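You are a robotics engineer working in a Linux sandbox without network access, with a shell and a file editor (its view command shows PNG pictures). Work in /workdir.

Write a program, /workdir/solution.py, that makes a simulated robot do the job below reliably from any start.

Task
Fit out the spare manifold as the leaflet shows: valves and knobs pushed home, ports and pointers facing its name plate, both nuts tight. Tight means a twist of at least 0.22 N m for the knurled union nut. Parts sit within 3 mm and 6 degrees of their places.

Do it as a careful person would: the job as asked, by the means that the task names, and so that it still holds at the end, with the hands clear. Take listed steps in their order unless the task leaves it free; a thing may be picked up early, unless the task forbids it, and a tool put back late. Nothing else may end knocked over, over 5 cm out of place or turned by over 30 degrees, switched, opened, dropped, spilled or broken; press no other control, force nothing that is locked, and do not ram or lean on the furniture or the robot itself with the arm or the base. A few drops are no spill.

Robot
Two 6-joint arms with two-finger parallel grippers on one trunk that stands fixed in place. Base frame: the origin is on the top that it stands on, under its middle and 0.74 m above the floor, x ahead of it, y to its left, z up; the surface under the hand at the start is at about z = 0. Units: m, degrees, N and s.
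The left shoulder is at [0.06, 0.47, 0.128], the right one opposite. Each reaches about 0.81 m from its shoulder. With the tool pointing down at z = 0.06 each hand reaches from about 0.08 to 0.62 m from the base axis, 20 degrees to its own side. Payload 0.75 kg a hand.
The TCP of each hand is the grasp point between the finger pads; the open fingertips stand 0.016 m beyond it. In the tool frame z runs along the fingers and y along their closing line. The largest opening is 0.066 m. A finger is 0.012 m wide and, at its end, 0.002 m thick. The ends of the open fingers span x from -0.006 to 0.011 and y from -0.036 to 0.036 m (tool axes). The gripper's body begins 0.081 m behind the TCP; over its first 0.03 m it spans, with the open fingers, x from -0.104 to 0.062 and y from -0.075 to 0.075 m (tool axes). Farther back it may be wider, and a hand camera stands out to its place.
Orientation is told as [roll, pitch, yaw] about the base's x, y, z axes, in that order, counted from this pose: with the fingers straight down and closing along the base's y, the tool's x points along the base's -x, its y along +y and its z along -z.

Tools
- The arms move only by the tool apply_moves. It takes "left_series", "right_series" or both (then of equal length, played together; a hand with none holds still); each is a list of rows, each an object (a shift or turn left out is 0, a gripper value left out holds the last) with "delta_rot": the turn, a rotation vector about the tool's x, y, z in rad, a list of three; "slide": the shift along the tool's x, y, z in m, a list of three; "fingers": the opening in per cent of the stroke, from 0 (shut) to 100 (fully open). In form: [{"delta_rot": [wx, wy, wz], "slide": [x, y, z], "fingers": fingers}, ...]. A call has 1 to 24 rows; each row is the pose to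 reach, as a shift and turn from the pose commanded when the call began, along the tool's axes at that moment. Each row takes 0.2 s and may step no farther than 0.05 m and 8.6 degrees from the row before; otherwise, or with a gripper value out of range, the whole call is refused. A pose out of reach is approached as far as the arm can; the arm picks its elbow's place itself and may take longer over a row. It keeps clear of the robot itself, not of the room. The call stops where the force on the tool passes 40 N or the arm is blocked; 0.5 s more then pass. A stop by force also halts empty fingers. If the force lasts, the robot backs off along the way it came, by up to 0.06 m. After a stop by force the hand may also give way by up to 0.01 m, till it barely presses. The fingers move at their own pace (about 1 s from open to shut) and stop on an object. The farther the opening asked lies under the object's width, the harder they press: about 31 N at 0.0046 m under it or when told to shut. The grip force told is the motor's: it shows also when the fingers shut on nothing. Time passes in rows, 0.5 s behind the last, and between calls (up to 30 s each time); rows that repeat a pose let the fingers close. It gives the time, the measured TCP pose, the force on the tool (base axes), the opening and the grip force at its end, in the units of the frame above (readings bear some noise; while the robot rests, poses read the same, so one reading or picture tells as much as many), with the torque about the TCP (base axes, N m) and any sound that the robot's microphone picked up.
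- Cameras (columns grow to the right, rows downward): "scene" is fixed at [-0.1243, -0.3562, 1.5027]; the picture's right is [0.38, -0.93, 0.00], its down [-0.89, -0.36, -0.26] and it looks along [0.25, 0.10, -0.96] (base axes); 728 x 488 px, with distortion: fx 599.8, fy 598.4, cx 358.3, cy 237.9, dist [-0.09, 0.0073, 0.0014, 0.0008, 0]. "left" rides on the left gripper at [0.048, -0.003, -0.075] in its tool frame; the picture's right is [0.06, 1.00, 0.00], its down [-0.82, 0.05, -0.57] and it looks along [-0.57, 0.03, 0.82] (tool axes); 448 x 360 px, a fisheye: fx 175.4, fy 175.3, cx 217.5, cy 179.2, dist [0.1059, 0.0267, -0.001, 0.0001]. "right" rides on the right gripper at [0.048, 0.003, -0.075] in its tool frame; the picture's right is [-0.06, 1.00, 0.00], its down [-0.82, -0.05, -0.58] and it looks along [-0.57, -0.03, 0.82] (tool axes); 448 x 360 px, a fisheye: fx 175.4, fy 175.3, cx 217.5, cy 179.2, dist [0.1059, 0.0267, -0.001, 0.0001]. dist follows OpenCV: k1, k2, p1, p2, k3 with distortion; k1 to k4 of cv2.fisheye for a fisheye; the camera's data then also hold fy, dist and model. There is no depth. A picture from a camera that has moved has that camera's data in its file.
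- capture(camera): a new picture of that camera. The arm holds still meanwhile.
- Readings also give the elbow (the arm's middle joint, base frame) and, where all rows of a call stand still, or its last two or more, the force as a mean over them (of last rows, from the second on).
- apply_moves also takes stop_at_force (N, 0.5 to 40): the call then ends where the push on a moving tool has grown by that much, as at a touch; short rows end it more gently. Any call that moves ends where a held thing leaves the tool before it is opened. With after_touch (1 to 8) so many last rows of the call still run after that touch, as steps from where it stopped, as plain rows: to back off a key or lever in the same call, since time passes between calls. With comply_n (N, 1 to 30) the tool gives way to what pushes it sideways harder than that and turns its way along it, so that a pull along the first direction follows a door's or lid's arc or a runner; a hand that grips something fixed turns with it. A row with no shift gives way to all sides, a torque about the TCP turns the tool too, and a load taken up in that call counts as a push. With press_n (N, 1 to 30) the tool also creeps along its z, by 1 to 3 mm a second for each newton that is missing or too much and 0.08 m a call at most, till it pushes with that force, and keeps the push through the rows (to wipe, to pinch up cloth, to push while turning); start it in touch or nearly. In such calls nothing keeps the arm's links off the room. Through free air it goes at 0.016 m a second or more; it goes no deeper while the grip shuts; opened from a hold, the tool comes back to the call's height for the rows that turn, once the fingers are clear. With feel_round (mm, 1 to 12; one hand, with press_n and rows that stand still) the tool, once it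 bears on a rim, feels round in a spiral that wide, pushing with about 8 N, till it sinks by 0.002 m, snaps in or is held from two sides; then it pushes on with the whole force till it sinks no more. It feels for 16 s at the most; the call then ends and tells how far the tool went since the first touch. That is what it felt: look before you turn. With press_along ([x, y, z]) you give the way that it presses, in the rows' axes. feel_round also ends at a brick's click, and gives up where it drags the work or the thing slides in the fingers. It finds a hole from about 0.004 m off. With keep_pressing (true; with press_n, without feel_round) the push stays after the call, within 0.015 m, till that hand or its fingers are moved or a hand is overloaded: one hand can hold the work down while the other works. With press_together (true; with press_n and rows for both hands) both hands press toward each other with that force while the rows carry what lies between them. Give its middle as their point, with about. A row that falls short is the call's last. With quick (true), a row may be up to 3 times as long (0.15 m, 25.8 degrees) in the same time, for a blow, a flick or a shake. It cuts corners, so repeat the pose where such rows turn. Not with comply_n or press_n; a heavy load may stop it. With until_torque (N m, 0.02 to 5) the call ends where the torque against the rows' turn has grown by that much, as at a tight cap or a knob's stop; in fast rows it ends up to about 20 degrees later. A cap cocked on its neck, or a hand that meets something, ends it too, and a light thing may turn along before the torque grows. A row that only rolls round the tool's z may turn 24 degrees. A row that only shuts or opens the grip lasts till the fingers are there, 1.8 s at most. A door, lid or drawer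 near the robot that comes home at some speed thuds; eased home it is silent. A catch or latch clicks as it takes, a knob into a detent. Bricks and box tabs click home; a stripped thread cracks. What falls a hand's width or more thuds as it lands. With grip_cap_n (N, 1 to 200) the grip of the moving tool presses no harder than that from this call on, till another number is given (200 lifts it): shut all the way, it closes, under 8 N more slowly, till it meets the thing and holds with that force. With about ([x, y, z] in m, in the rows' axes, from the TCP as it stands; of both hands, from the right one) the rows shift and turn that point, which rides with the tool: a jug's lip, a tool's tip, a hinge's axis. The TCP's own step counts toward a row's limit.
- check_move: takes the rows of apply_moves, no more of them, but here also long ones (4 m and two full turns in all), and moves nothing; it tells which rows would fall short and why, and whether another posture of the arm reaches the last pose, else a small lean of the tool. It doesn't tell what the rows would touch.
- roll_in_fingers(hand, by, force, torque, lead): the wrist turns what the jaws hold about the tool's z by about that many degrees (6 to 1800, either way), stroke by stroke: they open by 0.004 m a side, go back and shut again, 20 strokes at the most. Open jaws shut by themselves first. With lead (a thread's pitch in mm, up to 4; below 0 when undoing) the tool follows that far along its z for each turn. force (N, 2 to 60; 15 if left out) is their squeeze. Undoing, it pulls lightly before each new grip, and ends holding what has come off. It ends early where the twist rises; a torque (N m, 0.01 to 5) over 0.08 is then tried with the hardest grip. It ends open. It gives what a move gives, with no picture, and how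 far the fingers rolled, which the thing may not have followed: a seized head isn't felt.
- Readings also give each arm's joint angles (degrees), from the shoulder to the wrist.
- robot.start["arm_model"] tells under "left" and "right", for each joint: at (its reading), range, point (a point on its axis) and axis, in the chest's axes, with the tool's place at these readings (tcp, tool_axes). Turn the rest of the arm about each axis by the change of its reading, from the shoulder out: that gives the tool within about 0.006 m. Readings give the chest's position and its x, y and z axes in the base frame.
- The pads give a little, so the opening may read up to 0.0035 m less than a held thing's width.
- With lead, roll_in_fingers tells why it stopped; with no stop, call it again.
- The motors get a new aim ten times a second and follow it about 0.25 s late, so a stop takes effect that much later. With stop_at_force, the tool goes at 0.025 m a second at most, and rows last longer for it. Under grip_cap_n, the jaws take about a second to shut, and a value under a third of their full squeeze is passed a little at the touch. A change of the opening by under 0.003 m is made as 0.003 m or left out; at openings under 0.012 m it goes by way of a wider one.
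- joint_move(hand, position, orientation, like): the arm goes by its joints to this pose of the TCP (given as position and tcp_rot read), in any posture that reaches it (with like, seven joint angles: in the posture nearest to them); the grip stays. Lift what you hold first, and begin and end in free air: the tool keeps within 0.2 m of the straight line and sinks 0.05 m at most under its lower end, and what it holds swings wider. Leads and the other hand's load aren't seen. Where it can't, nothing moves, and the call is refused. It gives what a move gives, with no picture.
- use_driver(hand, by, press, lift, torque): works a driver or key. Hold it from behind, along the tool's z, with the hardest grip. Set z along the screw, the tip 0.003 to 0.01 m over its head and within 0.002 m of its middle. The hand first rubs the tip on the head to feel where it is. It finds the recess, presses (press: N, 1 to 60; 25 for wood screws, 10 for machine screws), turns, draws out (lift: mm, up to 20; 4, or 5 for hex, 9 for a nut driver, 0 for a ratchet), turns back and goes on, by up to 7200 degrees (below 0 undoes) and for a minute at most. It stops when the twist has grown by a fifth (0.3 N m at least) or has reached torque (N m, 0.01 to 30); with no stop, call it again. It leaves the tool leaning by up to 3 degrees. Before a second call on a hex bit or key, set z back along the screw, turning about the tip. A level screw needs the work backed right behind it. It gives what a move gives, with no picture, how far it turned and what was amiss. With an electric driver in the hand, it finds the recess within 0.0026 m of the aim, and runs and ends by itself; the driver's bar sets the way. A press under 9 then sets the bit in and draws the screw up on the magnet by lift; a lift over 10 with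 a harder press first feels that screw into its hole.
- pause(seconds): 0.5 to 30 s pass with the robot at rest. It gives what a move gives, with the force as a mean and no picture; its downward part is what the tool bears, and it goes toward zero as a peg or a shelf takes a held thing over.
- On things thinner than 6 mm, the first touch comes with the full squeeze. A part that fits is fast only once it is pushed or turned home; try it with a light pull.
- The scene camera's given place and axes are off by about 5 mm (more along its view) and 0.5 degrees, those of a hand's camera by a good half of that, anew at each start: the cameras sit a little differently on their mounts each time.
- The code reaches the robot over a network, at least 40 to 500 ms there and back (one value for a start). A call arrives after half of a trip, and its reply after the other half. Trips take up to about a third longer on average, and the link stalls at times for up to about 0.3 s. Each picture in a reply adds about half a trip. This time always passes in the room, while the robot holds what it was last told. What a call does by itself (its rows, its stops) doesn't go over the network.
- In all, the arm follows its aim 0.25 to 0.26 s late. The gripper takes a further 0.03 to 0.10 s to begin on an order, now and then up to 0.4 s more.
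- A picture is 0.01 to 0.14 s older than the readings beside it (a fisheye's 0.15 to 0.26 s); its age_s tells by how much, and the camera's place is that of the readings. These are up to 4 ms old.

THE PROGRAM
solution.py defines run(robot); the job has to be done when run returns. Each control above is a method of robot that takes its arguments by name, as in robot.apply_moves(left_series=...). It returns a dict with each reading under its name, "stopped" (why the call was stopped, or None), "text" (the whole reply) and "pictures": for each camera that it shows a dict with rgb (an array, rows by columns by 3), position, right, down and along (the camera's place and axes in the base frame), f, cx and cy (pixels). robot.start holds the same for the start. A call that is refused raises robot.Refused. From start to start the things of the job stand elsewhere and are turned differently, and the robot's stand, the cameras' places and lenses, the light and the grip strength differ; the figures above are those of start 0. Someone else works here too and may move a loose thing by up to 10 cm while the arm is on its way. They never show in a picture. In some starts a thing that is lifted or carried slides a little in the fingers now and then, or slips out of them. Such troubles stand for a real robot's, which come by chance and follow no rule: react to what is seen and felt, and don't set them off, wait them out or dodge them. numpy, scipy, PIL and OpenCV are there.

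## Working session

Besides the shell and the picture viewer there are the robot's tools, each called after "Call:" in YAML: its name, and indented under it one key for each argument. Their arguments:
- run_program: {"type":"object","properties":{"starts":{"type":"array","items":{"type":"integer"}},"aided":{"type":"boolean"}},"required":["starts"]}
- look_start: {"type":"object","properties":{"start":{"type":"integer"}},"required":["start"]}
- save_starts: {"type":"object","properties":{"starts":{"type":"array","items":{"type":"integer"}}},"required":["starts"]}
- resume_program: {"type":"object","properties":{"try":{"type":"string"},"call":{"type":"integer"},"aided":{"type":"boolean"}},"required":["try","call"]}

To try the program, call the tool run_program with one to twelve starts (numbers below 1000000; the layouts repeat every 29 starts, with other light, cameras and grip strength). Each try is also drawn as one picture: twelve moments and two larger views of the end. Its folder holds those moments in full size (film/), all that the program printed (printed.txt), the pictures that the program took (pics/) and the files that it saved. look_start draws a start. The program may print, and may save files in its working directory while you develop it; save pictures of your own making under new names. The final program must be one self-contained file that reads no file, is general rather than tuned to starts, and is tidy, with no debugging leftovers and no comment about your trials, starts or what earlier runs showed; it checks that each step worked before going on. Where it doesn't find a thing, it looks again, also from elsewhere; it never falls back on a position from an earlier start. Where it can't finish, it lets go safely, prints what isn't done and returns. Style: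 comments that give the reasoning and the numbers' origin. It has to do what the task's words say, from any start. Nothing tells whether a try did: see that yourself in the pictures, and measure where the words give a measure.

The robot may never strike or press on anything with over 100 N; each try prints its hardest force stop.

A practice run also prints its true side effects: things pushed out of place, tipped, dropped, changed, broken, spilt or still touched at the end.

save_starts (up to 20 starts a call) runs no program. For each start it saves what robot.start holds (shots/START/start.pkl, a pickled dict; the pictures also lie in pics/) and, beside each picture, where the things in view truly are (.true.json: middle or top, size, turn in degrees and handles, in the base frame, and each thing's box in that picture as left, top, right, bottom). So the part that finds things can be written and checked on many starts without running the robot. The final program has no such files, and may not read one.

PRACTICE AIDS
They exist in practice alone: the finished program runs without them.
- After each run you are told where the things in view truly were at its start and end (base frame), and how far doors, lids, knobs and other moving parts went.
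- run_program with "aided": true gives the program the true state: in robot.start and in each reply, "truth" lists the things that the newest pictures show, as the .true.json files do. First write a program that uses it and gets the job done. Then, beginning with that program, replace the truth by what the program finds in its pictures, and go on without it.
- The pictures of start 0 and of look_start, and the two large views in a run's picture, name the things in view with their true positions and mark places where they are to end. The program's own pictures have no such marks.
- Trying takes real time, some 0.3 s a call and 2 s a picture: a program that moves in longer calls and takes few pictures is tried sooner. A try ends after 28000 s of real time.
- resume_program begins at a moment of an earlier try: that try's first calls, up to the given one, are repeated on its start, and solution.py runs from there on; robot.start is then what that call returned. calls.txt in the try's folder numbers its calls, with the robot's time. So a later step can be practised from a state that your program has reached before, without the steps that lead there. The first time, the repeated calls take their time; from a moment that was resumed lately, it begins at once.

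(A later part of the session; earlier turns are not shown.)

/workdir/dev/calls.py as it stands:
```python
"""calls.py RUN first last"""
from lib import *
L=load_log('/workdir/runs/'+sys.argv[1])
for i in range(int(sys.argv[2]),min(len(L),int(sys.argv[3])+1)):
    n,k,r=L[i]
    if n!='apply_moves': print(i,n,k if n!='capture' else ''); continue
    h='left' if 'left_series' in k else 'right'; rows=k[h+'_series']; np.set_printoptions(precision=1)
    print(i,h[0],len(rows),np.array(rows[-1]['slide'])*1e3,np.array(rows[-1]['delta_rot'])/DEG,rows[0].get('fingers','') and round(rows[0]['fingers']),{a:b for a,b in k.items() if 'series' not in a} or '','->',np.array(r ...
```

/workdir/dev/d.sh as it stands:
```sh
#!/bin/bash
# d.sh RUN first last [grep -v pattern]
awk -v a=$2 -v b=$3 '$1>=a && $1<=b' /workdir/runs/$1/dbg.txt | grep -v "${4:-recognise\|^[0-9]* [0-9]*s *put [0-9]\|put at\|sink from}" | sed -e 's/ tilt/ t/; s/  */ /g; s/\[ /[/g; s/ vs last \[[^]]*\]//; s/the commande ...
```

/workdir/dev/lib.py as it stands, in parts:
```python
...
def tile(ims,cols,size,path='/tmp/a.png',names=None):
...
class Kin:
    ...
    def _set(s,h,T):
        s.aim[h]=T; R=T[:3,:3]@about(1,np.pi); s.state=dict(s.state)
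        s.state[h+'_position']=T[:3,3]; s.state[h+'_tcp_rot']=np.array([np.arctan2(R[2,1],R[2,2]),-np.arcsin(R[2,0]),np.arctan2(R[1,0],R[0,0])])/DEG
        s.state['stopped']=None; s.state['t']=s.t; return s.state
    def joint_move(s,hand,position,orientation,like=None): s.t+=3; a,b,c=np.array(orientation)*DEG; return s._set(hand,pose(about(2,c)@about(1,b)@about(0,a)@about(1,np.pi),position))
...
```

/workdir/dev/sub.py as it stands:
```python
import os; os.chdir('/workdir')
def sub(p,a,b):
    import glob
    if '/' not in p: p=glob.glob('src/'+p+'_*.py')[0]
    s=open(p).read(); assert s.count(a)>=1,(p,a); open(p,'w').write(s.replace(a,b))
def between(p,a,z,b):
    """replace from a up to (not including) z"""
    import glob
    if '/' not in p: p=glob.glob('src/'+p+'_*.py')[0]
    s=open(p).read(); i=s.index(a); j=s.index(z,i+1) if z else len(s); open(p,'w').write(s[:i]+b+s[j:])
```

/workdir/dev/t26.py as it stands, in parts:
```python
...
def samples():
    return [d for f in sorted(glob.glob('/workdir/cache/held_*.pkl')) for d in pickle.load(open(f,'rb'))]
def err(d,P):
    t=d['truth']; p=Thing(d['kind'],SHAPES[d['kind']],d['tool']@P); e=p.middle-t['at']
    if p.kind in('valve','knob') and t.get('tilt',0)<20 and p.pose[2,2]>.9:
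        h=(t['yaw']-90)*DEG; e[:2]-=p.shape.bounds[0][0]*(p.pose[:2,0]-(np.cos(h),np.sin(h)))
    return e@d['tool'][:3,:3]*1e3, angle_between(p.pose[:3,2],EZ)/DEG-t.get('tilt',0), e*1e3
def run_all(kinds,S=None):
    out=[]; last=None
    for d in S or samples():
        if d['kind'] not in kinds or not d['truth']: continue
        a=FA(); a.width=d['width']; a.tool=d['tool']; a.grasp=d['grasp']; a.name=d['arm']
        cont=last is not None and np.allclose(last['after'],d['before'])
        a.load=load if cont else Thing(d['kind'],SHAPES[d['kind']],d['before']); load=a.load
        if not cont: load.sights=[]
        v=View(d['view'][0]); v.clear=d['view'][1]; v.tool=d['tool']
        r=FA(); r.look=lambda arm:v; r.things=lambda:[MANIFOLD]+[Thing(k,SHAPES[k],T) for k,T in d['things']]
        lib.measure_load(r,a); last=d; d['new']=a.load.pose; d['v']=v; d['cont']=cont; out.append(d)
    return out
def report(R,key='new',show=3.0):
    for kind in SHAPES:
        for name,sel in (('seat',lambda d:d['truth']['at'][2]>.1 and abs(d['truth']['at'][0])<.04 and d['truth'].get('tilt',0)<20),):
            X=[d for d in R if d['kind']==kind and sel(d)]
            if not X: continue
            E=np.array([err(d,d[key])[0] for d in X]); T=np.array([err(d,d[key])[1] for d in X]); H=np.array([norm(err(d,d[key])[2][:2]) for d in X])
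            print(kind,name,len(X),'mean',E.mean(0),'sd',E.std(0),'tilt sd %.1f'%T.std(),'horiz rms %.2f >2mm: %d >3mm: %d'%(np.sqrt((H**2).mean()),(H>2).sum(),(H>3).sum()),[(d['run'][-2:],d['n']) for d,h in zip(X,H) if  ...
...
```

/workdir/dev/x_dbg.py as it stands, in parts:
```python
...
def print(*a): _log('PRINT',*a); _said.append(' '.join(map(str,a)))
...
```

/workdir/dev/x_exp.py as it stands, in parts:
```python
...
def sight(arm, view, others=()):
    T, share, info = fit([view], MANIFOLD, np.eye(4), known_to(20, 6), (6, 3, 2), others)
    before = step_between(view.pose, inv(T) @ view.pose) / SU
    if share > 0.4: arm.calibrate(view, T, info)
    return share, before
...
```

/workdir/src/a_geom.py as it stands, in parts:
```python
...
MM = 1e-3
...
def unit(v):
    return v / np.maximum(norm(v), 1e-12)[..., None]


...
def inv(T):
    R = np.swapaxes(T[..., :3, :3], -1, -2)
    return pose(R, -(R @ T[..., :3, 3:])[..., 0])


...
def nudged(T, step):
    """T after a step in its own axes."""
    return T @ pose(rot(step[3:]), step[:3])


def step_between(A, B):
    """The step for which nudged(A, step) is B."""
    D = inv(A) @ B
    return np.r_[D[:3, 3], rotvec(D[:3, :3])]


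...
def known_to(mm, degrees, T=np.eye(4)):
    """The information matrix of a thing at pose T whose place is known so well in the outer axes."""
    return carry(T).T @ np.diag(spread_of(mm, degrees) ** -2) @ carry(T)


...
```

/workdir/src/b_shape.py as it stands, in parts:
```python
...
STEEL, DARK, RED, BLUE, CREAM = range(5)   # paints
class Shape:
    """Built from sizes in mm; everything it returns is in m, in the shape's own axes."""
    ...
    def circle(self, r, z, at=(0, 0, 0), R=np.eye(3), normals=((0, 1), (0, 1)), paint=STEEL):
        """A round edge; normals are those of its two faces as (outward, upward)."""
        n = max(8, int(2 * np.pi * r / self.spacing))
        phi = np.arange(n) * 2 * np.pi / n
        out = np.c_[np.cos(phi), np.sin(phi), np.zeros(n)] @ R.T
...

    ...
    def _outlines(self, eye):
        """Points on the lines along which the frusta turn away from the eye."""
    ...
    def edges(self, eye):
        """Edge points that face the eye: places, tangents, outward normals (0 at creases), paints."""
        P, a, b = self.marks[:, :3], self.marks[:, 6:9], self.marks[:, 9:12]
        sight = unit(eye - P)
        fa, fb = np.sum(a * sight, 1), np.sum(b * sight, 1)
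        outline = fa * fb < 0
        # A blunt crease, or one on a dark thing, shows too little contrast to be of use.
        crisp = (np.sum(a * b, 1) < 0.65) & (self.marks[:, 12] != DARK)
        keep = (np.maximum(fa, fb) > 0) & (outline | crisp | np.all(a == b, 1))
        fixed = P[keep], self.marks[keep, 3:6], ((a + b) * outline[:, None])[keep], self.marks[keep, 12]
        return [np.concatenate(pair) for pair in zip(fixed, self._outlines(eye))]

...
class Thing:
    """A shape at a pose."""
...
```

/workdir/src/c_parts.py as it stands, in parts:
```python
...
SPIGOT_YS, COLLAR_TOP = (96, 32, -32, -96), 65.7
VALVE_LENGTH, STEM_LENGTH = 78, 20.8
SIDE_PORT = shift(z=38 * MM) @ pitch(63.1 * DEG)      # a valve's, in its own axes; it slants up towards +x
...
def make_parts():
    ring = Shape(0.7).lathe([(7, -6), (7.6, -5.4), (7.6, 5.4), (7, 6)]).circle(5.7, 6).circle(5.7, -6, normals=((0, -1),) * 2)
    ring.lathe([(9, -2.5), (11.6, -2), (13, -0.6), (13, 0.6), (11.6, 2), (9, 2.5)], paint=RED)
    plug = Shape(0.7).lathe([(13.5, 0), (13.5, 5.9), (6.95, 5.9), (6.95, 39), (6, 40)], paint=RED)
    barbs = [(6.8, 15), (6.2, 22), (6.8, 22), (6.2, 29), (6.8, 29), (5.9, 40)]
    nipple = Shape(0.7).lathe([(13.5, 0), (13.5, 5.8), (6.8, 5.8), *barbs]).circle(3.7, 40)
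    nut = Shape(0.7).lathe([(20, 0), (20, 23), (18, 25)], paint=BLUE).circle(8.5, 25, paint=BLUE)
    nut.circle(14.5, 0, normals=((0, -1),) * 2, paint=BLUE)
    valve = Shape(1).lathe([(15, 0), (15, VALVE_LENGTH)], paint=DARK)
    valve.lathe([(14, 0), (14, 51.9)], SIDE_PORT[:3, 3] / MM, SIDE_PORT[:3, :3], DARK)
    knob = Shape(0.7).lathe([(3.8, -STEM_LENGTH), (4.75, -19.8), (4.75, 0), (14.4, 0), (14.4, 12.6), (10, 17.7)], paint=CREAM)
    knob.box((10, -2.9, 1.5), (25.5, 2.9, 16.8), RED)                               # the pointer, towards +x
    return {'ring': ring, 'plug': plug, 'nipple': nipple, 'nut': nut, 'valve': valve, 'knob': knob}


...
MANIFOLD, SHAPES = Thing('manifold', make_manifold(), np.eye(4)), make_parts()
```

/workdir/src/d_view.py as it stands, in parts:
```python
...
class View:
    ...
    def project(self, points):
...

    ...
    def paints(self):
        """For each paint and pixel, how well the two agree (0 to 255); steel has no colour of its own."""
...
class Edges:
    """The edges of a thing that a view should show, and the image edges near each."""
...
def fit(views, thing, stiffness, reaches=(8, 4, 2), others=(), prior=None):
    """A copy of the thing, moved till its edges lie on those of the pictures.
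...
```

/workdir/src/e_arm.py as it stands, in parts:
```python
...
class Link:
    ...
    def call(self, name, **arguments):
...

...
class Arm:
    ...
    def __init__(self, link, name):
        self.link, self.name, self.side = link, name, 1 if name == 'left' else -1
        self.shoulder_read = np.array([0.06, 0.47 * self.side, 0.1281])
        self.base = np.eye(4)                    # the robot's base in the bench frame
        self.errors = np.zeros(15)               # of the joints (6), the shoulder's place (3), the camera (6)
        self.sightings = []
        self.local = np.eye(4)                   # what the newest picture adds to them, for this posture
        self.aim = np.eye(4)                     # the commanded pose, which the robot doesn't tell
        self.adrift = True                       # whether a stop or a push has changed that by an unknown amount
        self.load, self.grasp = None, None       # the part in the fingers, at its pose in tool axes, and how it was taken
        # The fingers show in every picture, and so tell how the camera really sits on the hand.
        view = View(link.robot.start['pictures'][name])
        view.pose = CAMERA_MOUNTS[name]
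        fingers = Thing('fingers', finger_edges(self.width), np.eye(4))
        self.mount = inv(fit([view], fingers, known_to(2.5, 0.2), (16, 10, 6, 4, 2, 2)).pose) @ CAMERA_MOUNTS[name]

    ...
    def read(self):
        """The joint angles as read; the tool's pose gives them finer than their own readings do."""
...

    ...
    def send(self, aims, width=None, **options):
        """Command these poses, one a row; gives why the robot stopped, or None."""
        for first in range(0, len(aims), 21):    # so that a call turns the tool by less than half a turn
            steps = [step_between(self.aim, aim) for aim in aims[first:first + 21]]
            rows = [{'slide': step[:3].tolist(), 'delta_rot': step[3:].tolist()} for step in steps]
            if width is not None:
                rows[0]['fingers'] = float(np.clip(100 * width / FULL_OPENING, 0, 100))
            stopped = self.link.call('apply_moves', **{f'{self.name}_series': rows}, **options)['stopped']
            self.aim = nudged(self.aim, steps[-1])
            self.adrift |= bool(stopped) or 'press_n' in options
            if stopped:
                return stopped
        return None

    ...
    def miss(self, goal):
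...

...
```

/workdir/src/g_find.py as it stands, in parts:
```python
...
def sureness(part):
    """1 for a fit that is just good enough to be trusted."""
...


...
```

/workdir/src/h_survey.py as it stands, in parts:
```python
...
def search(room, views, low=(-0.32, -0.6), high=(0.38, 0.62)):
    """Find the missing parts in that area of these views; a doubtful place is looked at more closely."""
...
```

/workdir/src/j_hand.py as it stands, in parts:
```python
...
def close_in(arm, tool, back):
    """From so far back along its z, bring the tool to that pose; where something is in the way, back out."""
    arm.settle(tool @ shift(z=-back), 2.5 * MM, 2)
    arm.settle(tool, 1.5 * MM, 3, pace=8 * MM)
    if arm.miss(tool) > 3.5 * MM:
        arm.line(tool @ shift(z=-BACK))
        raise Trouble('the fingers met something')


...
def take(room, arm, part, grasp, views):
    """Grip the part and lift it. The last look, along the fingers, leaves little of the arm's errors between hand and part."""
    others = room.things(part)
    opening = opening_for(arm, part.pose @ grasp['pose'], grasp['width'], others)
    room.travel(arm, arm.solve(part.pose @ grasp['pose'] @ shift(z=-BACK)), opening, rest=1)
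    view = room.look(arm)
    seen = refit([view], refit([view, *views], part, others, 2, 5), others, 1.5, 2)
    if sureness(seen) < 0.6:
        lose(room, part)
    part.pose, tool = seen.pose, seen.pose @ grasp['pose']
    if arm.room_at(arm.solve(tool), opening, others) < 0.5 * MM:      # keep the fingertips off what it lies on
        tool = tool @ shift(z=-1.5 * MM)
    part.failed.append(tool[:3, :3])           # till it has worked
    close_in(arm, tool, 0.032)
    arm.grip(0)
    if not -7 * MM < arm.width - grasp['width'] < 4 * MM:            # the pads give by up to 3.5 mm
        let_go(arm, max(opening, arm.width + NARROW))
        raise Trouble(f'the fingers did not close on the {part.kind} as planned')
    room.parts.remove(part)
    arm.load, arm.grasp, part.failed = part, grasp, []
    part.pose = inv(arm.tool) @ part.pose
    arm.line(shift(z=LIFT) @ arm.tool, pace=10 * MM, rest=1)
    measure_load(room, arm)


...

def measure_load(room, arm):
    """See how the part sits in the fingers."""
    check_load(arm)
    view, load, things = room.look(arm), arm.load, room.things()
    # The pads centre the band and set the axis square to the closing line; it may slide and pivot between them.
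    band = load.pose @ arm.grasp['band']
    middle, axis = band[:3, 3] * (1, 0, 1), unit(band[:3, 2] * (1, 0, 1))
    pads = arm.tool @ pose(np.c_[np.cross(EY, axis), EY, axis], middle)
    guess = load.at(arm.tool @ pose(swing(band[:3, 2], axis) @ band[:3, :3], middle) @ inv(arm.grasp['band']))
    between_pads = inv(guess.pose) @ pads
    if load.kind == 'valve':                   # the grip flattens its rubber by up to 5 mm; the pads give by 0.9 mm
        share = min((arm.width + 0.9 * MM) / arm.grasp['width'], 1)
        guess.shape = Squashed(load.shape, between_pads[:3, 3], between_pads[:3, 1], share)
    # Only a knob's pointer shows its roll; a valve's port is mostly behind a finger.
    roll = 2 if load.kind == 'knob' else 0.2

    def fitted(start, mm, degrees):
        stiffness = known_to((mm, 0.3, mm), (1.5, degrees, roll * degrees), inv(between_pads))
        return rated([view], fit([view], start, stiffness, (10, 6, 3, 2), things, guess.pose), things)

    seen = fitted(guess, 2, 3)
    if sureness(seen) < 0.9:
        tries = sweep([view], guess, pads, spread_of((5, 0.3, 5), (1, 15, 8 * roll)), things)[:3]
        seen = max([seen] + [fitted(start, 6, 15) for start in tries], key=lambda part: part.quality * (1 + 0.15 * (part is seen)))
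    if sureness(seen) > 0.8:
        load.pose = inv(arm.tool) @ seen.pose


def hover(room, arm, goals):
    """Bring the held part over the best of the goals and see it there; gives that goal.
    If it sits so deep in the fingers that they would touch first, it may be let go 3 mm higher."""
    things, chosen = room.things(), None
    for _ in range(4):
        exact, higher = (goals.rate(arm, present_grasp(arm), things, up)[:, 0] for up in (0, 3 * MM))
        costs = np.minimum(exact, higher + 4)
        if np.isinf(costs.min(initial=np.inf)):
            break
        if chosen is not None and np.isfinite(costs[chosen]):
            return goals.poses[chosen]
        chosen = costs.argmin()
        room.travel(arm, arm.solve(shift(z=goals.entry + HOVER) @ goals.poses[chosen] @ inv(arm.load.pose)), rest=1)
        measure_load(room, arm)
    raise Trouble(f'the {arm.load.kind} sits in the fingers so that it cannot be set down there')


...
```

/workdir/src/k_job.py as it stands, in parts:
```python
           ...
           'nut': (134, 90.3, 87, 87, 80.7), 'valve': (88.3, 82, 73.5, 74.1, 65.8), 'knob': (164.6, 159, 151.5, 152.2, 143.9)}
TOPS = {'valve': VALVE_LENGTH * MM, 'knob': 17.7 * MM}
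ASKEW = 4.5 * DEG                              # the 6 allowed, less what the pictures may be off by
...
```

```bash
cd /workdir/dev; export OMP_NUM_THREADS=1; cat >> t26.py <<'E'
def crop(d,key='new',dots=True,N=240):
    view=d['v']; p=Thing(d['kind'],SHAPES[d['kind']],d['tool']@d[key])
    u=view.project(p.skin); c=(u.min(0)+u.max(0))/2; h=max(30,np.ptp(u,axis=0).max()*.7); s=N/(2*h)
    M=np.array([[s,0,N/2-s*c[0]],[0,s,N/2-s*c[1]]]); im=cv2.warpAffine((255*(view.rgb[...,::-1]/255.)**.7).astype(np.uint8),M,(N,N),flags=cv2.INTER_CUBIC)
    if dots:
        for x in Edges(view,p,gap=3/s*2).uv: cv2.circle(im,tuple(int(v*16) for v in M@np.r_[x,1]),12,(0,255,0),-1,cv2.LINE_AA,4)
    return im
def show(R,sel,cols=6):
    X=[d for d in R if sel(d)][:24]
    tile([crop(d) for d in X],cols,(240,240),names=['%s:%d %s'%(d['run'][-2:],d['n'],np.round(err(d,d['new'])[0][[0,2]],1)) for d in X])
E
python - <<'E'
from t26 import *
R=run_all(list(SHAPES))
want={'29':[205,318,315],'51':[216,213],'44':[137,140,147],'35':[243,246,249,258,288],'37':[580,582],'48':[618,621,625,631]}
show(R,lambda d:d['n'] in want.get(d['run'][-2:],[]))
E
for x in "29 196 212" "35 236 292"; do set -- $x; W=175 ./d.sh 022_start$1 $2 $3 "recognise\|put [0-9]\|sink from" | cut -c1-175; done
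```

```text
196 last look plug[-194.9 222.7 18.2] t1 hd0 s1.60(e0.81) err[0.1 -1.3 -1.8] tt0 ty-26
198 closed in [0.7 0.3 0.4 -0.3 0.1 -0. ] q [82.4 50.7 48.9 16.2 78.9 -85.7]
201 held w12.4 vs plan [-2.2 0.2 -5. -0.4 0.1 0. ] plug[-195.4 220.8 68.3] t1 hd-0 s1.46(e0.73) err[-0.4 -1.2 -1.7] tt0 ty-26
203 held w12.4 vs plan [-2.6 0.2 -4.6 -0.4 1.1 0. ] plug[0.6 -162.2 131.3] t1 hd-120 s1.24(e0.61) err[0.6 0.8 0.3] tt1 ty-146
205 held w12.4 vs plan [0.1 0.2 -7.1 0.1 8. -0.1] plug[-2.6 -164.7 124.3] t7 hd-120 s0.77(e0.40) err[-2.6 -1.7 2.3] tt0 ty-146
207 sunk [2.2 0.8 5.3] F [0.3 -2.6 16.6] w12.4
210 held w12.4 vs plan [-3.5 0.2 -4.7 -0.5 7.7 0.1] plug[3.7 -159.2 131.8] t1 hd-120 s1.27(e0.62) err[-0.3 0.8 0.8] tt0 ty-147
212 held w12.4 vs plan [-3.5 0.2 -4.7 -0.5 7.7 0.1] plug[-0.3 -162.3 122.2] t0 hd-120 s1.16(e0.56) err[0.7 0.7 0.2] tt0 ty-147
236 last look nut[-220.6 175.4 12.9] t1 hd-5 s1.90(e0.86) err[-0.6 -0.6 -0.1] tt0 ty-127
238 closed in [-0.6 -0.3 -0.8 0. -0.1 -0.1] q [-71.3 28.7 103.7 -26.1 87.8 153.8]
241 held w38.7 vs plan [-1. 0.1 -0.8 -0.2 2.9 0. ] nut[-220.7 175.3 64.5] t2 hd-4 s1.35(e0.63) err[-0.7 -0.7 0.5] tt0 ty-127
245 held w38.9 vs plan [-1.7 0.1 1.8 0. 3.3 -0.3] nut[-1.2 -164.7 156.6] t1 hd135 s0.99(e0.46) err[0.8 -1.7 -1.4] tt1 ty12
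249 held w38.9 vs plan [-1.1 -0.1 4.9 0.1 10.4 -0.4] nut[0.5 -163.4 147.2] t7 hd135 s1.32(e0.59) err[0.5 -3.4 -2.8] tt2 ty12
255 sunk [0.3 -1.1 23. ] F [0.7 -4.3 8.3] w38.9
258 held w38.9 vs plan [-1. -0.2 5.1 0. 10.2 -0.2] nut[1.2 -161.4 158.8] t0 hd120 s1.46(e0.64) err[0.2 -4.4 -3.2] tt9 ty-3
261 held w38.9 vs plan [-0.8 -0.1 4.6 -0. 10.8 -0.2] nut[-0.6 -161.5 151.6] t0 hd120 s1.46(e0.63) err[-0.6 -3.5 -3.4] tt9 ty-3
268 sunk [0.1 -1.4 22.5] F [1.8 -3.8 7.9] w38.9
271 held w38.9 vs plan [-0.7 -0.2 4.6 0. 10.7 -0.3] nut[-0.4 -162.3 162.7] t0 hd120 s1.51(e0.65) err[-0.4 -4.3 -3.3] tt10 ty-3
274 held w38.5 vs plan [-0.8 -0.2 5.4 0.4 10.2 -0.7] nut[-0.1 -162.2 150.1] t0 hd120 s1.60(e0.69) err[-0.1 -5.2 -4.9] tt9 ty-6
281 sunk [0.2 -2. 20.4] F [1.7 -4.8 10.7] w38.5
284 held w38.5 vs plan [-0.1 -0.1 4.2 -0.1 10.9 -0.1] nut[0.2 -160. 160.5] t1 hd120 s1.48(e0.65) err[0.2 -4. -2.5] tt9 ty-6
288 held w38.5 vs plan [0.3 -0. 3.4 -0.1 11.5 -0.1] nut[-0.2 -161.1 149.6] t1 hd120 s1.45(e0.62) err[-0.2 -3.1 -2.4] tt9 ty-6
```

View /tmp/a.png

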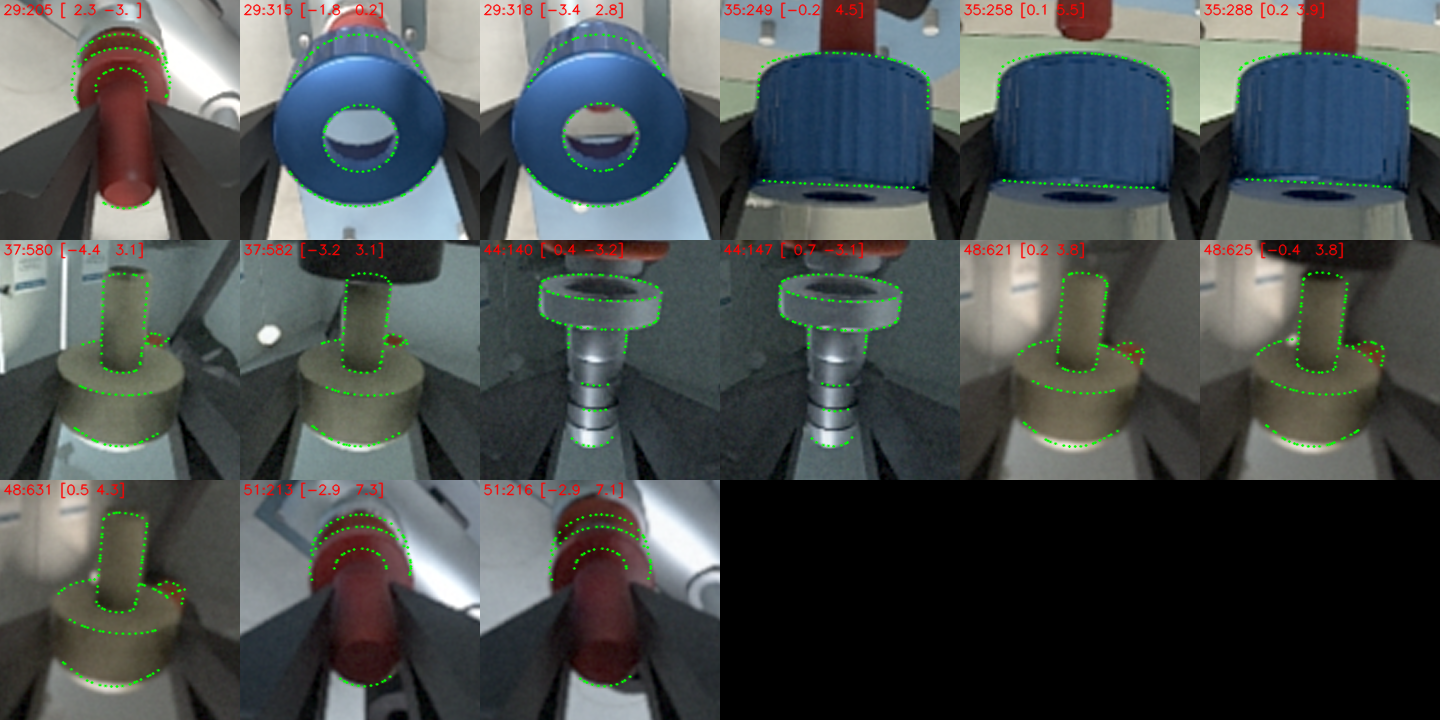

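```bash
cd /workdir/dev; export OMP_NUM_THREADS=1; python - <<'E'
from t26 import *
R=run_all(['knob','nut','plug'])
ims=[]
for key in [('51',832),('48',621),('37',580),('29',318),('35',249),('51',213)]:
    d=[d for d in R if (d['run'][-2:],d['n'])==key][0]; v=d['v']; rgb=v.rgb
    ims.append(crop(d,dots=False))
    paint={'knob':CREAM,'nut':BLUE,'plug':RED}[d['kind']]
    v.rgb=np.dstack([v.paints[paint],v.paints[paint],np.maximum(v.paints[paint],(1-v.clear)*160)]); ims.append(crop(d,dots=False)); v.rgb=rgb
    if d['kind']=='knob':
        p=Thing('knob',SHAPES['knob'],d['tool']@d['new']); u=v.project(p.skin); c=int(u[:,0].mean()); r=int(u[:,1].max()); print(key,rgb[r-4:r+8:2,c].tolist())
tile(ims,6,(240,240))
E
```

```text
('51', 832) [[56, 59, 48], [54, 57, 47], [191, 194, 192], [233, 239, 240], [215, 221, 221], [94, 104, 104]]
('48', 621) [[81, 74, 56], [107, 96, 77], [185, 175, 152], [154, 146, 130], [94, 92, 86], [89, 92, 86]]
('37', 580) [[82, 85, 69], [82, 85, 66], [131, 136, 122], [220, 230, 223], [109, 131, 129], [98, 123, 125]]
```

View /tmp/a.png

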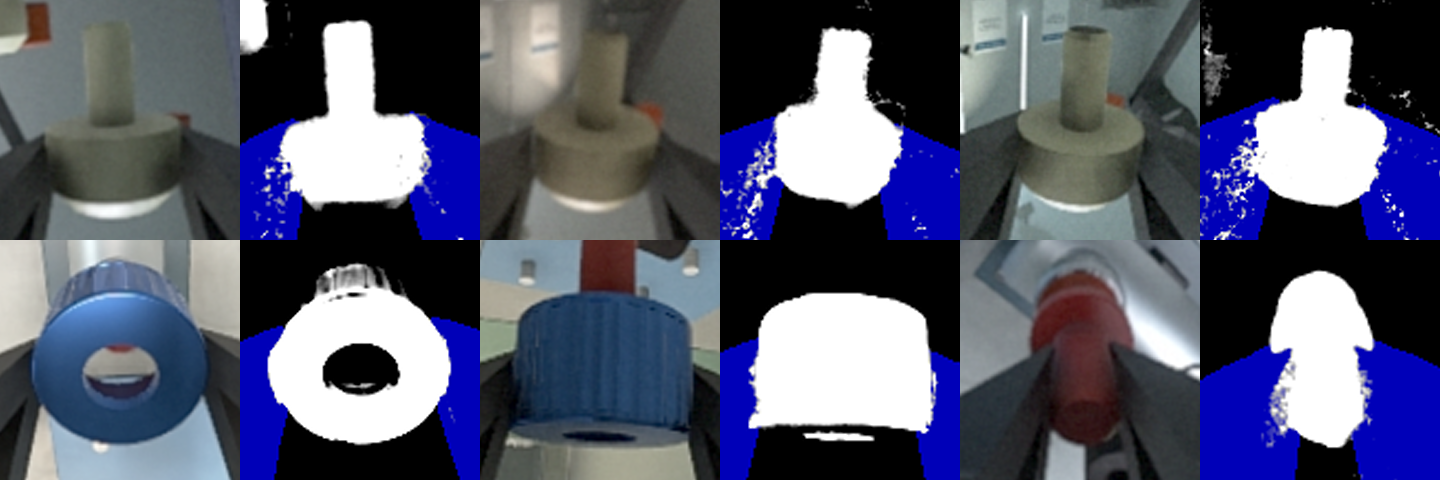

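```bash
cd /workdir/dev; export OMP_NUM_THREADS=1; python - <<'E'
from sub import *
sub('j','''def measure_load(room, arm):
    """See how the part sits in the fingers."""
''','''def has_slid(old, new, part, elsewhere):
    """Whether the part's edges in the old view have left their pixels in the new one, as they would with the part elsewhere.
    The camera rides with the hand, so this holds whatever the light and the background do."""
    edges = Edges(old, part)
    before, strength = edges.search(1.5, count=1)
    edges.view = new
    after, still = edges.search(2.5)
    telling = strength[:, 0] * (abs(edges.jacobian @ step_between(part.pose, elsewhere.pose)) > 1.2)
    LOG.append((telling.sum(), telling @ (still * (abs(after - before) < 0.5)).max(1)/(telling.sum()+1e-9)))
    return telling @ (still * (abs(after - before) < 0.5)).max(1) < TH * telling.sum()
LOG=[]; TH=0.3; JOINT=1

def measure_load(room, arm):
    """See how the part sits in the fingers."""
''')
sub('j','''    if sureness(seen) > 0.8:
        load.pose = inv(arm.tool) @ seen.pose
''','''    for sight in load.sights:
        sight.pose = view.pose
    if load.sights and not any(has_slid(sight, view, guess, seen) for sight in load.sights[-1:]):
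        load.sights = load.sights[:2] + [view]
        if JOINT: load.pose = inv(arm.tool) @ fit(load.sights, guess, known_to((2, 0.3, 2), (1.5, 3, roll * 3), inv(between_pads)), (2, 2), things).pose
    elif sureness(seen) > 0.8:
        load.pose, load.sights = inv(arm.tool) @ seen.pose, [view]
''')
E
cat > t27.py <<'E'
from t26 import *
import lib
for lib.JOINT in (0,1):
    print('JOINT',lib.JOINT); lib.LOG.clear(); R=run_all(list(SHAPES)); report(R)
L=np.array(lib.LOG); L=L[L[:,0]>3]; print(np.histogram(L[:,1],np.arange(0,1.01,.1))[0], len(lib.LOG))
E
python t27.py
```

```text
JOINT 0
ring seat 13 mean [ 0.08  0.01 -0.76] sd [0.36 0.35 0.7 ] tilt sd 0.5 horiz rms 0.71 >2mm: 1 >3mm: 0 []
plug seat 14 mean [-0.55  0.32  0.11] sd [0.28 0.31 0.63] tilt sd 1.1 horiz rms 0.76 >2mm: 0 >3mm: 0 []
nipple seat 16 mean [-0.29 -0.11 -0.28] sd [0.54 0.54 1.38] tilt sd 0.8 horiz rms 1.53 >2mm: 3 >3mm: 0 []
nut seat 32 mean [-0.14 -0.1  -0.95] sd [0.49 0.39 0.93] tilt sd 0.6 horiz rms 0.57 >2mm: 0 >3mm: 0 []
valve seat 76 mean [-0.21 -0.06 -0.1 ] sd [0.59 0.52 0.77] tilt sd 1.1 horiz rms 0.88 >2mm: 2 >3mm: 0 []
knob seat 106 mean [ 0.5  -0.05 -0.86] sd [0.94 0.47 1.18] tilt sd 1.0 horiz rms 1.64 >2mm: 21 >3mm: 4 [('37', 580), ('37', 582), ('48', 621), ('48', 625)]
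JOINT 1
ring seat 13 mean [ 0.11  0.   -0.87] sd [0.54 0.34 0.77] tilt sd 0.9 horiz rms 0.97 >2mm: 1 >3mm: 0 []
plug seat 14 mean [-0.51  0.37  0.09] sd [0.43 0.31 0.5 ] tilt sd 1.0 horiz rms 0.84 >2mm: 0 >3mm: 0 []
nipple seat 16 mean [-0.26 -0.22 -0.64] sd [0.55 0.65 1.63] tilt sd 0.7 horiz rms 1.90 >2mm: 5 >3mm: 2 [('44', 140), ('44', 147)]
nut seat 32 mean [-0.16 -0.13 -0.95] sd [0.45 0.37 0.93] tilt sd 0.6 horiz rms 0.54 >2mm: 0 >3mm: 0 []
valve seat 76 mean [-0.29 -0.09 -0.13] sd [0.59 0.5  0.77] tilt sd 1.3 horiz rms 0.88 >2mm: 2 >3mm: 0 []
knob seat 106 mean [ 0.55 -0.06 -0.94] sd [0.96 0.46 1.35] tilt sd 1.1 horiz rms 1.82 >2mm: 29 >3mm: 6 [('37', 580), ('37', 582), ('48', 621), ('48', 625), ('48', 631), ('51', 922)]
[24  3  5  3 10  7 10 18  3  1] 275
```

```bash
cd /workdir/dev; export OMP_NUM_THREADS=1; cat > t27.py <<'E'
from t26 import *
import lib
lib.JOINT=0
def make(graze,crease):
    def edges(self, eye):
        P, a, b = self.marks[:, :3], self.marks[:, 6:9], self.marks[:, 9:12]
        sight = unit(eye - P)
        fa, fb = np.sum(a * sight, 1), np.sum(b * sight, 1)
        outline = fa * fb < 0
        crisp = ((np.sum(a * b, 1) < 0.65)|(np.minimum(fa,fb)<crease)&(np.sum(a * b, 1) < 0.85)) & (self.marks[:, 12] != DARK)
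        keep = (np.maximum(fa, fb) > 0) & (outline | crisp | np.all(a == b, 1))
        paint=np.where(np.maximum(fa,fb)<graze,STEEL,self.marks[:,12])
        fixed = P[keep], self.marks[keep, 3:6], ((a + b) * outline[:, None])[keep], paint[keep]
        return [np.concatenate(pair) for pair in zip(fixed, self._outlines(eye))]
    return edges
S=samples()
for graze,crease in eval(sys.argv[1]):
    Shape.edges=make(graze,crease)
    for lib.TH in (2,0.3):
        print('graze',graze,'crease',crease,'TH',lib.TH); R=run_all(['knob','nut'],S); report(R,show=9)
E
python t27.py "[(0.4,0),(0.4,0.4)]" > /tmp/o1 & python t27.py "[(0,0.4),(0.55,0.55)]" > /tmp/o2; wait; cat /tmp/o1 /tmp/o2 | cut -c1-150;  W=175 ./d.sh 022_start48 610 631 "recognise\|put [0-9]\|sink from" | cut -c1-175
```

```text
graze 0.4 crease 0 TH 2
nut seat 32 mean [-0.1  -0.12 -1.05] sd [0.43 0.38 0.89] tilt sd 0.7 horiz rms 0.55 >2mm: 0 >3mm: 0 []
knob seat 106 mean [ 0.56 -0.05 -1.03] sd [0.8  0.49 0.73] tilt sd 1.0 horiz rms 1.46 >2mm: 15 >3mm: 0 []
graze 0.4 crease 0 TH 0.3
nut seat 32 mean [-0.19 -0.1  -1.01] sd [0.54 0.39 0.93] tilt sd 0.7 horiz rms 0.59 >2mm: 0 >3mm: 0 []
knob seat 106 mean [ 0.52 -0.06 -0.96] sd [0.78 0.48 0.79] tilt sd 1.0 horiz rms 1.44 >2mm: 14 >3mm: 0 []
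graze 0.4 crease 0.4 TH 2
nut seat 32 mean [-0.22 -0.13 -0.91] sd [0.38 0.38 1.01] tilt sd 1.1 horiz rms 0.56 >2mm: 0 >3mm: 0 []
knob seat 106 mean [ 0.61 -0.06 -1.15] sd [0.79 0.49 0.77] tilt sd 0.6 horiz rms 1.58 >2mm: 22 >3mm: 1 []
graze 0.4 crease 0.4 TH 0.3
nut seat 32 mean [-0.45 -0.14  0.51] sd [0.58 0.38 2.86] tilt sd 2.2 horiz rms 2.48 >2mm: 10 >3mm: 10 []
knob seat 106 mean [ 0.6  -0.06 -1.13] sd [0.78 0.49 0.74] tilt sd 0.7 horiz rms 1.53 >2mm: 19 >3mm: 0 []
graze 0 crease 0.4 TH 2
nut seat 32 mean [-0.05 -0.12  0.55] sd [0.96 0.38 2.54] tilt sd 4.4 horiz rms 1.81 >2mm: 10 >3mm: 5 []
knob seat 106 mean [ 0.62 -0.06 -1.17] sd [0.8  0.49 0.83] tilt sd 0.6 horiz rms 1.63 >2mm: 25 >3mm: 1 []
graze 0 crease 0.4 TH 0.3
nut seat 32 mean [-0.23 -0.09 -0.78] sd [0.48 0.39 1.14] tilt sd 1.6 horiz rms 0.65 >2mm: 0 >3mm: 0 []
knob seat 106 mean [ 0.6  -0.06 -1.12] sd [0.8  0.49 0.78] tilt sd 0.7 horiz rms 1.56 >2mm: 21 >3mm: 0 []
graze 0.55 crease 0.55 TH 2
nut seat 32 mean [-0.26 -0.13 -0.94] sd [0.37 0.38 1.04] tilt sd 1.0 horiz rms 0.56 >2mm: 0 >3mm: 0 []
knob seat 106 mean [ 0.64 -0.06 -1.21] sd [0.8  0.49 0.8 ] tilt sd 0.6 horiz rms 1.65 >2mm: 25 >3mm: 1 []
graze 0.55 crease 0.55 TH 0.3
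nut seat 32 mean [-0.48 -0.15  0.48] sd [0.56 0.38 2.85] tilt sd 2.4 horiz rms 2.45 >2mm: 10 >3mm: 10 []
knob seat 106 mean [ 0.61 -0.07 -1.15] sd [0.81 0.49 0.82] tilt sd 0.6 horiz rms 1.61 >2mm: 23 >3mm: 1 []
611 last look knob[-73.3 314.8 17. ] t90 hd168 s1.73(e0.60) err[-1.3 -0.2 -0. ] tt90 ty169
614 closed in [-1.3 0.3 0.4 -0.2 -0.2 -0.2] q [-52.1 10.7 118.3 -10.2 62.9 -125.3]
617 held w27.6 vs plan [1.2 0. -1. 2.4 1.4 0.1] knob[-73.3 315.7 66.1] t91 hd169 s1.56(e0.54) err[-1.3 -0.3 0.1] tt90 ty169
621 held w27.6 vs plan [0.7 0.2 1.5 1.4 2.4 1.3] knob[-1.5 88.3 174.8] t2 hd-89 s1.24(e0.42) axerr[-2.7 -2.7 -0.2] tt0 dh2
625 held w27.6 vs plan [0.5 0.2 2.5 0.7 3.6 1.5] knob[-0.2 90. 166.5] t1 hd-89 s1.16(e0.40) axerr[-2.4 -3. 0.5] tt2 dh3
629 sunk [1.1 0.3 14.3] F [2.7 -1.5 14.6] w27.6
630 PRINT knob 1: the knob sits in the fingers so that it cannot be set down there
630 == put aside
631 held w27.6 vs plan [-0. 0.2 3.1 0.8 3. 1.4] knob[-0.1 91.2 172.7] t0 hd-90 s1.29(e0.44) axerr[-3.3 -2.8 -0.3] tt3 dh2
631 STAGE
```

```bash
cd /workdir/dev; export OMP_NUM_THREADS=1; python - <<'E'
from sub import *
sub('b','''        fixed = P[keep], self.marks[keep, 3:6], ((a + b) * outline[:, None])[keep], self.marks[keep, 12]
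''','''        paint = np.where(np.maximum(fa, fb) < 0.4, STEEL, self.marks[:, 12])       # at a grazing angle any paint shines like steel
        fixed = P[keep], self.marks[keep, 3:6], ((a + b) * outline[:, None])[keep], paint[keep]
''')
between('j','    LOG.append(','def measure_load','''    return telling @ (still * (abs(after - before) < 0.5)).max(1) < 0.3 * telling.sum()     # 0.6 stay on a part at rest


''')
s=open('/workdir/src/j_hand.py').read(); a=s.index('    for sight in load.sights:'); b=s.index('def hover(')
s=s[:a]+'''    # The first sight, against the bare bench, is the best; it is kept till the part has slid.
    if arm.sight:
        arm.sight.pose = view.pose
    if sureness(seen) > 0.8 and (arm.sight is None or has_slid(arm.sight, view, guess, seen)):
        load.pose, arm.sight = inv(arm.tool) @ seen.pose, view


'''+s[b:]
open('/workdir/src/j_hand.py','w').write(s)
sub('j','arm.load, arm.grasp, part.failed = part, grasp, []','arm.load, arm.grasp, arm.sight, part.failed = part, grasp, None, []')
sub('e','''        # The fingers show in every picture''','''        self.sight = None                        # the view that gave that pose
        # The fingers show in every picture''')
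sub('e','''            stopped = self.link.call('apply_moves', **{f'{self.name}_series': rows}, **options)['stopped']
            self.aim = nudged(self.aim, steps[-1])
            self.adrift |= bool(stopped) or 'press_n' in options
            if stopped:
                return stopped
''','''            reply = self.link.call('apply_moves', **{f'{self.name}_series': rows}, **options)
            self.aim = nudged(self.aim, steps[-1])
            self.adrift |= bool(reply['stopped']) or 'press_n' in options or 'out of reach' in reply['text']
            if reply['stopped']:
                return reply['stopped']
''')
sub('e',"# whether a stop or a push has changed that by an unknown amount","# whether a stop, a push or a row out of reach has changed that")
sub('j','''    if arm.miss(tool) > 3.5 * MM:
''','''    if arm.miss(tool) > 3.5 * MM:
        arm.adrift = True
''')
sub('c','''VALVE_LENGTH, STEM_LENGTH = 78, 20.8''','''VALVE_LENGTH, STEM_LENGTH, HEAD_HEIGHT = 78, 21, 17.9''')
sub('c','''(4.75, -19.8), (4.75, 0), (14.4, 0), (14.4, 12.6), (10, 17.7)]''','''(4.8, -20), (4.8, 0), (14.55, 0), (14.55, 12.7), (10.1, HEAD_HEIGHT)]''')
sub('k',"'knob': 17.7 * MM","'knob': HEAD_HEIGHT * MM")
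E
sed -i 's/if not cont: load.sights=\[\]/a.sight=sight if cont else None/; s/lib.measure_load(r,a); last=d;/lib.measure_load(r,a); sight=a.sight; last=d;/' t26.py; sed -i "s/s.state\['stopped'\]=None;/s.state['stopped']=None; s.state['text']='';/" lib.py; python t26.py all | cut -c1-150;  W=175 ./d.sh 022_start51 310 335 "recognise\|put [0-9]\|sink from" | cut -c1-175; python calls.py 022_start51 320 327 | cut -c1-150; grep -h "tighten\|examine .* nut" ../runs/022_start*/dbg.txt | cut -c1-100 | grep -v "z8[5-9]"
```

```text
ring seat 13 mean [ 0.08  0.01 -0.8 ] sd [0.36 0.35 0.63] tilt sd 1.0 horiz rms 0.71 >2mm: 1 >3mm: 0 []
plug seat 14 mean [-0.56  0.32  0.12] sd [0.27 0.31 0.64] tilt sd 1.1 horiz rms 0.76 >2mm: 0 >3mm: 0 []
nipple seat 16 mean [-0.3  -0.15 -0.35] sd [0.53 0.59 1.44] tilt sd 0.7 horiz rms 1.62 >2mm: 3 >3mm: 1 [('44', 147)]
nut seat 32 mean [-0.1  -0.12 -1.05] sd [0.43 0.38 0.89] tilt sd 0.7 horiz rms 0.55 >2mm: 0 >3mm: 0 []
valve seat 76 mean [-0.21 -0.07 -0.1 ] sd [0.58 0.51 0.76] tilt sd 1.1 horiz rms 0.86 >2mm: 2 >3mm: 0 []
knob seat 106 mean [ 0.14 -0.11 -0.15] sd [0.89 0.49 0.86] tilt sd 1.0 horiz rms 1.04 >2mm: 3 >3mm: 1 [('37', 582)]
310 tighten 0.45 [1.5 0.5 -1.6 0.1 0.2 16.3]
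315 examine left union nut z80.8 xy [0.3 0.1] nut[-0.1 162.4 93.3] t2 hd-180 s1.15(e0.64) err[-0.1 0.4 1.3] tt0 ty17 2
315 == bring right union nut
317 take right nut[188.3 98.1 13.2] t1 hd0 s1.56(e0.81) err[-0.7 0.1 0.2] tt0 ty-31 band [0. 0. 15.] lean 15 cost 0.1 toolz [0.2 0.2 -1. ]
321 last look nut[187.7 98. 14. ] t1 hd0 s1.66(e0.79) err[-1.3 0. 1. ] tt0 ty-31
327 PRINT right union nut: the fingers met something
327 == bring right union nut
329 take right nut[187.9 98.2 13.3] t1 hd0 s1.56(e0.81) err[-1.1 0.2 0.3] tt0 ty-31 band [0. 0. 15.] lean 15 cost 0.2 toolz [0.1 0.3 -1. ]
331 last look nut[188.5 98.7 6.2] t5 hd0 s1.02(e0.77) err[-0.5 0.7 -6.8] tt0 ty-31
334 closed in [0.1 0.8 0.3 -0.2 0.3 -0.4] q [43.6 46.9 59.6 13.7 58.2 142.5]
320 r 8 [-66.9  10.6 245.5] [-0.4 -0.2 -0.2] 85  -> [461.8 -26.8  78.9] F [-12.  -13.   -0.6] Tz -0.01 w 0.0559   
321 capture 
322 r 2 [ 6.5 -1.5 27.2] [-0.5  0.2 -0.2]   -> [465.4 -26.9  55.1] F [0.8 1.7 4.5] Tz -0.01 w 0.0559   
323 r 1 [ -9.3   2.2 -25.5] [ 0.  -2.5 -0.2]   -> [465.  -27.5  53.6] F [14.  15.6 -0.3] Tz 0.01 w 0.0559   
324 r 4 [ 5.7 -0.5 52.8] [0.2 1.6 0.3]   -> [471.9 -19.7  27.2] F [-12.7 -13.1   0.7] Tz 0.0 w 0.0559   
325 r 1 [ -5.1  -0.1 -20.6] [-0.2 -1.6 -0.2]   -> [470.9 -20.7  22.7] F [14.2 16.7 -3.6] Tz -0.02 w 0.0559   
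326 r 1 [ 0.2  0.1 -1. ] [0.1 0.  0.3]   -> [470.1 -21.9  22.7] F [16.2 16.3 -2.7] Tz -0.04 w 0.0559   
327 r 3 [  1.    0.  -53.3] [-0.2  0.5 -0.2]   -> [460.2 -31.3  73.7] F [ 9.5 11.3 -3.8] Tz 0.03 w 0.0559   
294 582s  tighten 0.48 [-1.1  0.3  2.6 -0.2 -0.2  1.4]
299 588s  examine left union nut z80.8 xy [0.1 0.1] nut[ -0.1 162.   93.3] tilt1 hd180 s1.24(e0.67) 
380 764s  tighten 0.64 [ 0.5  0.1 -0.  -0.1  0.3  3.5]
385 770s  examine right union nut z81.1 xy [-0.1  0.1] nut[   0.  -162.2   93.6] tilt1 hd-180 s1.36(
225 428s  tighten 0.45 [-1.5  0.1  2.4 -0.1 -0.4  1.7]
230 435s  examine left union nut z80.9 xy [0.3 0.2] nut[  0.  162.   93.4] tilt2 hd180 s1.24(e0.67) 
366 655s  tighten 0.50 [-0.5 -0.   0.3 -0.1 -0.  10.5]
371 661s  examine right union nut z80.8 xy [ 0. -0.] nut[   0.1 -162.3   93.3] tilt1 hd-180 s1.28(e0
235 450s  tighten 0.56 [ 0.1 -0.4  1.9 -0.1 -0.   3.8]
240 456s  examine left union nut z79.9 xy [0.6 0.4] nut[  0.3 162.3  92.4] tilt1 hd180 s1.16(e0.64) 
322 629s  tighten 0.51 [-0.   0.3 -0.3  0.1  0.1  3.7]
327 635s  examine right union nut z80.9 xy [-0.3  0.2] nut[  -0.2 -162.1   93.4] tilt1 hd-180 s1.30(
262 486s  tighten 0.49 [-0.2 -0.2  0.6  0.   0.1 10.4]
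267 492s  examine left union nut z80.4 xy [0.4 0.2] nut[  0.3 162.1  92.9] tilt1 hd180 s1.26(e0.64) 
360 695s  tighten 0.52 [ 0.1  0.1 -0.  -0.1  0.1 15.9]
365 701s  examine right union nut z80.9 xy [-0.1  0.1] nut[   0.1 -162.4   93.3] tilt2 hd-180 s1.20(
296 565s  tighten 0.52 [-0.3 -0.   0.4 -0.1  0.3  1.2]
301 572s  examine left union nut z81.0 xy [0.3 0.2] nut[  0.1 161.8  93.5] tilt2 hd177 s0.87(e0.50) 
382 750s  tighten 0.51 [-0.2  0.2  0.5 -0.1 -0.  10.3]
387 757s  examine right union nut z79.9 xy [-0.3  0.5] nut[  -0.2 -161.7   92.4] tilt1 hd-180 s1.21(
310 541s  tighten 0.45 [ 1.5  0.5 -1.6  0.1  0.2 16.3]
315 547s  examine left union nut z80.8 xy [0.3 0.1] nut[ -0.1 162.4  93.3] tilt2 hd-180 s1.15(e0.64)
411 733s  tighten 0.46 [-0.5 -0.   0.8 -0.2  0.   7.3]
416 739s  examine right union nut z80.6 xy [-0.1  0.1] nut[   0.1 -162.3   93.1] tilt2 hd-180 s1.23(
```

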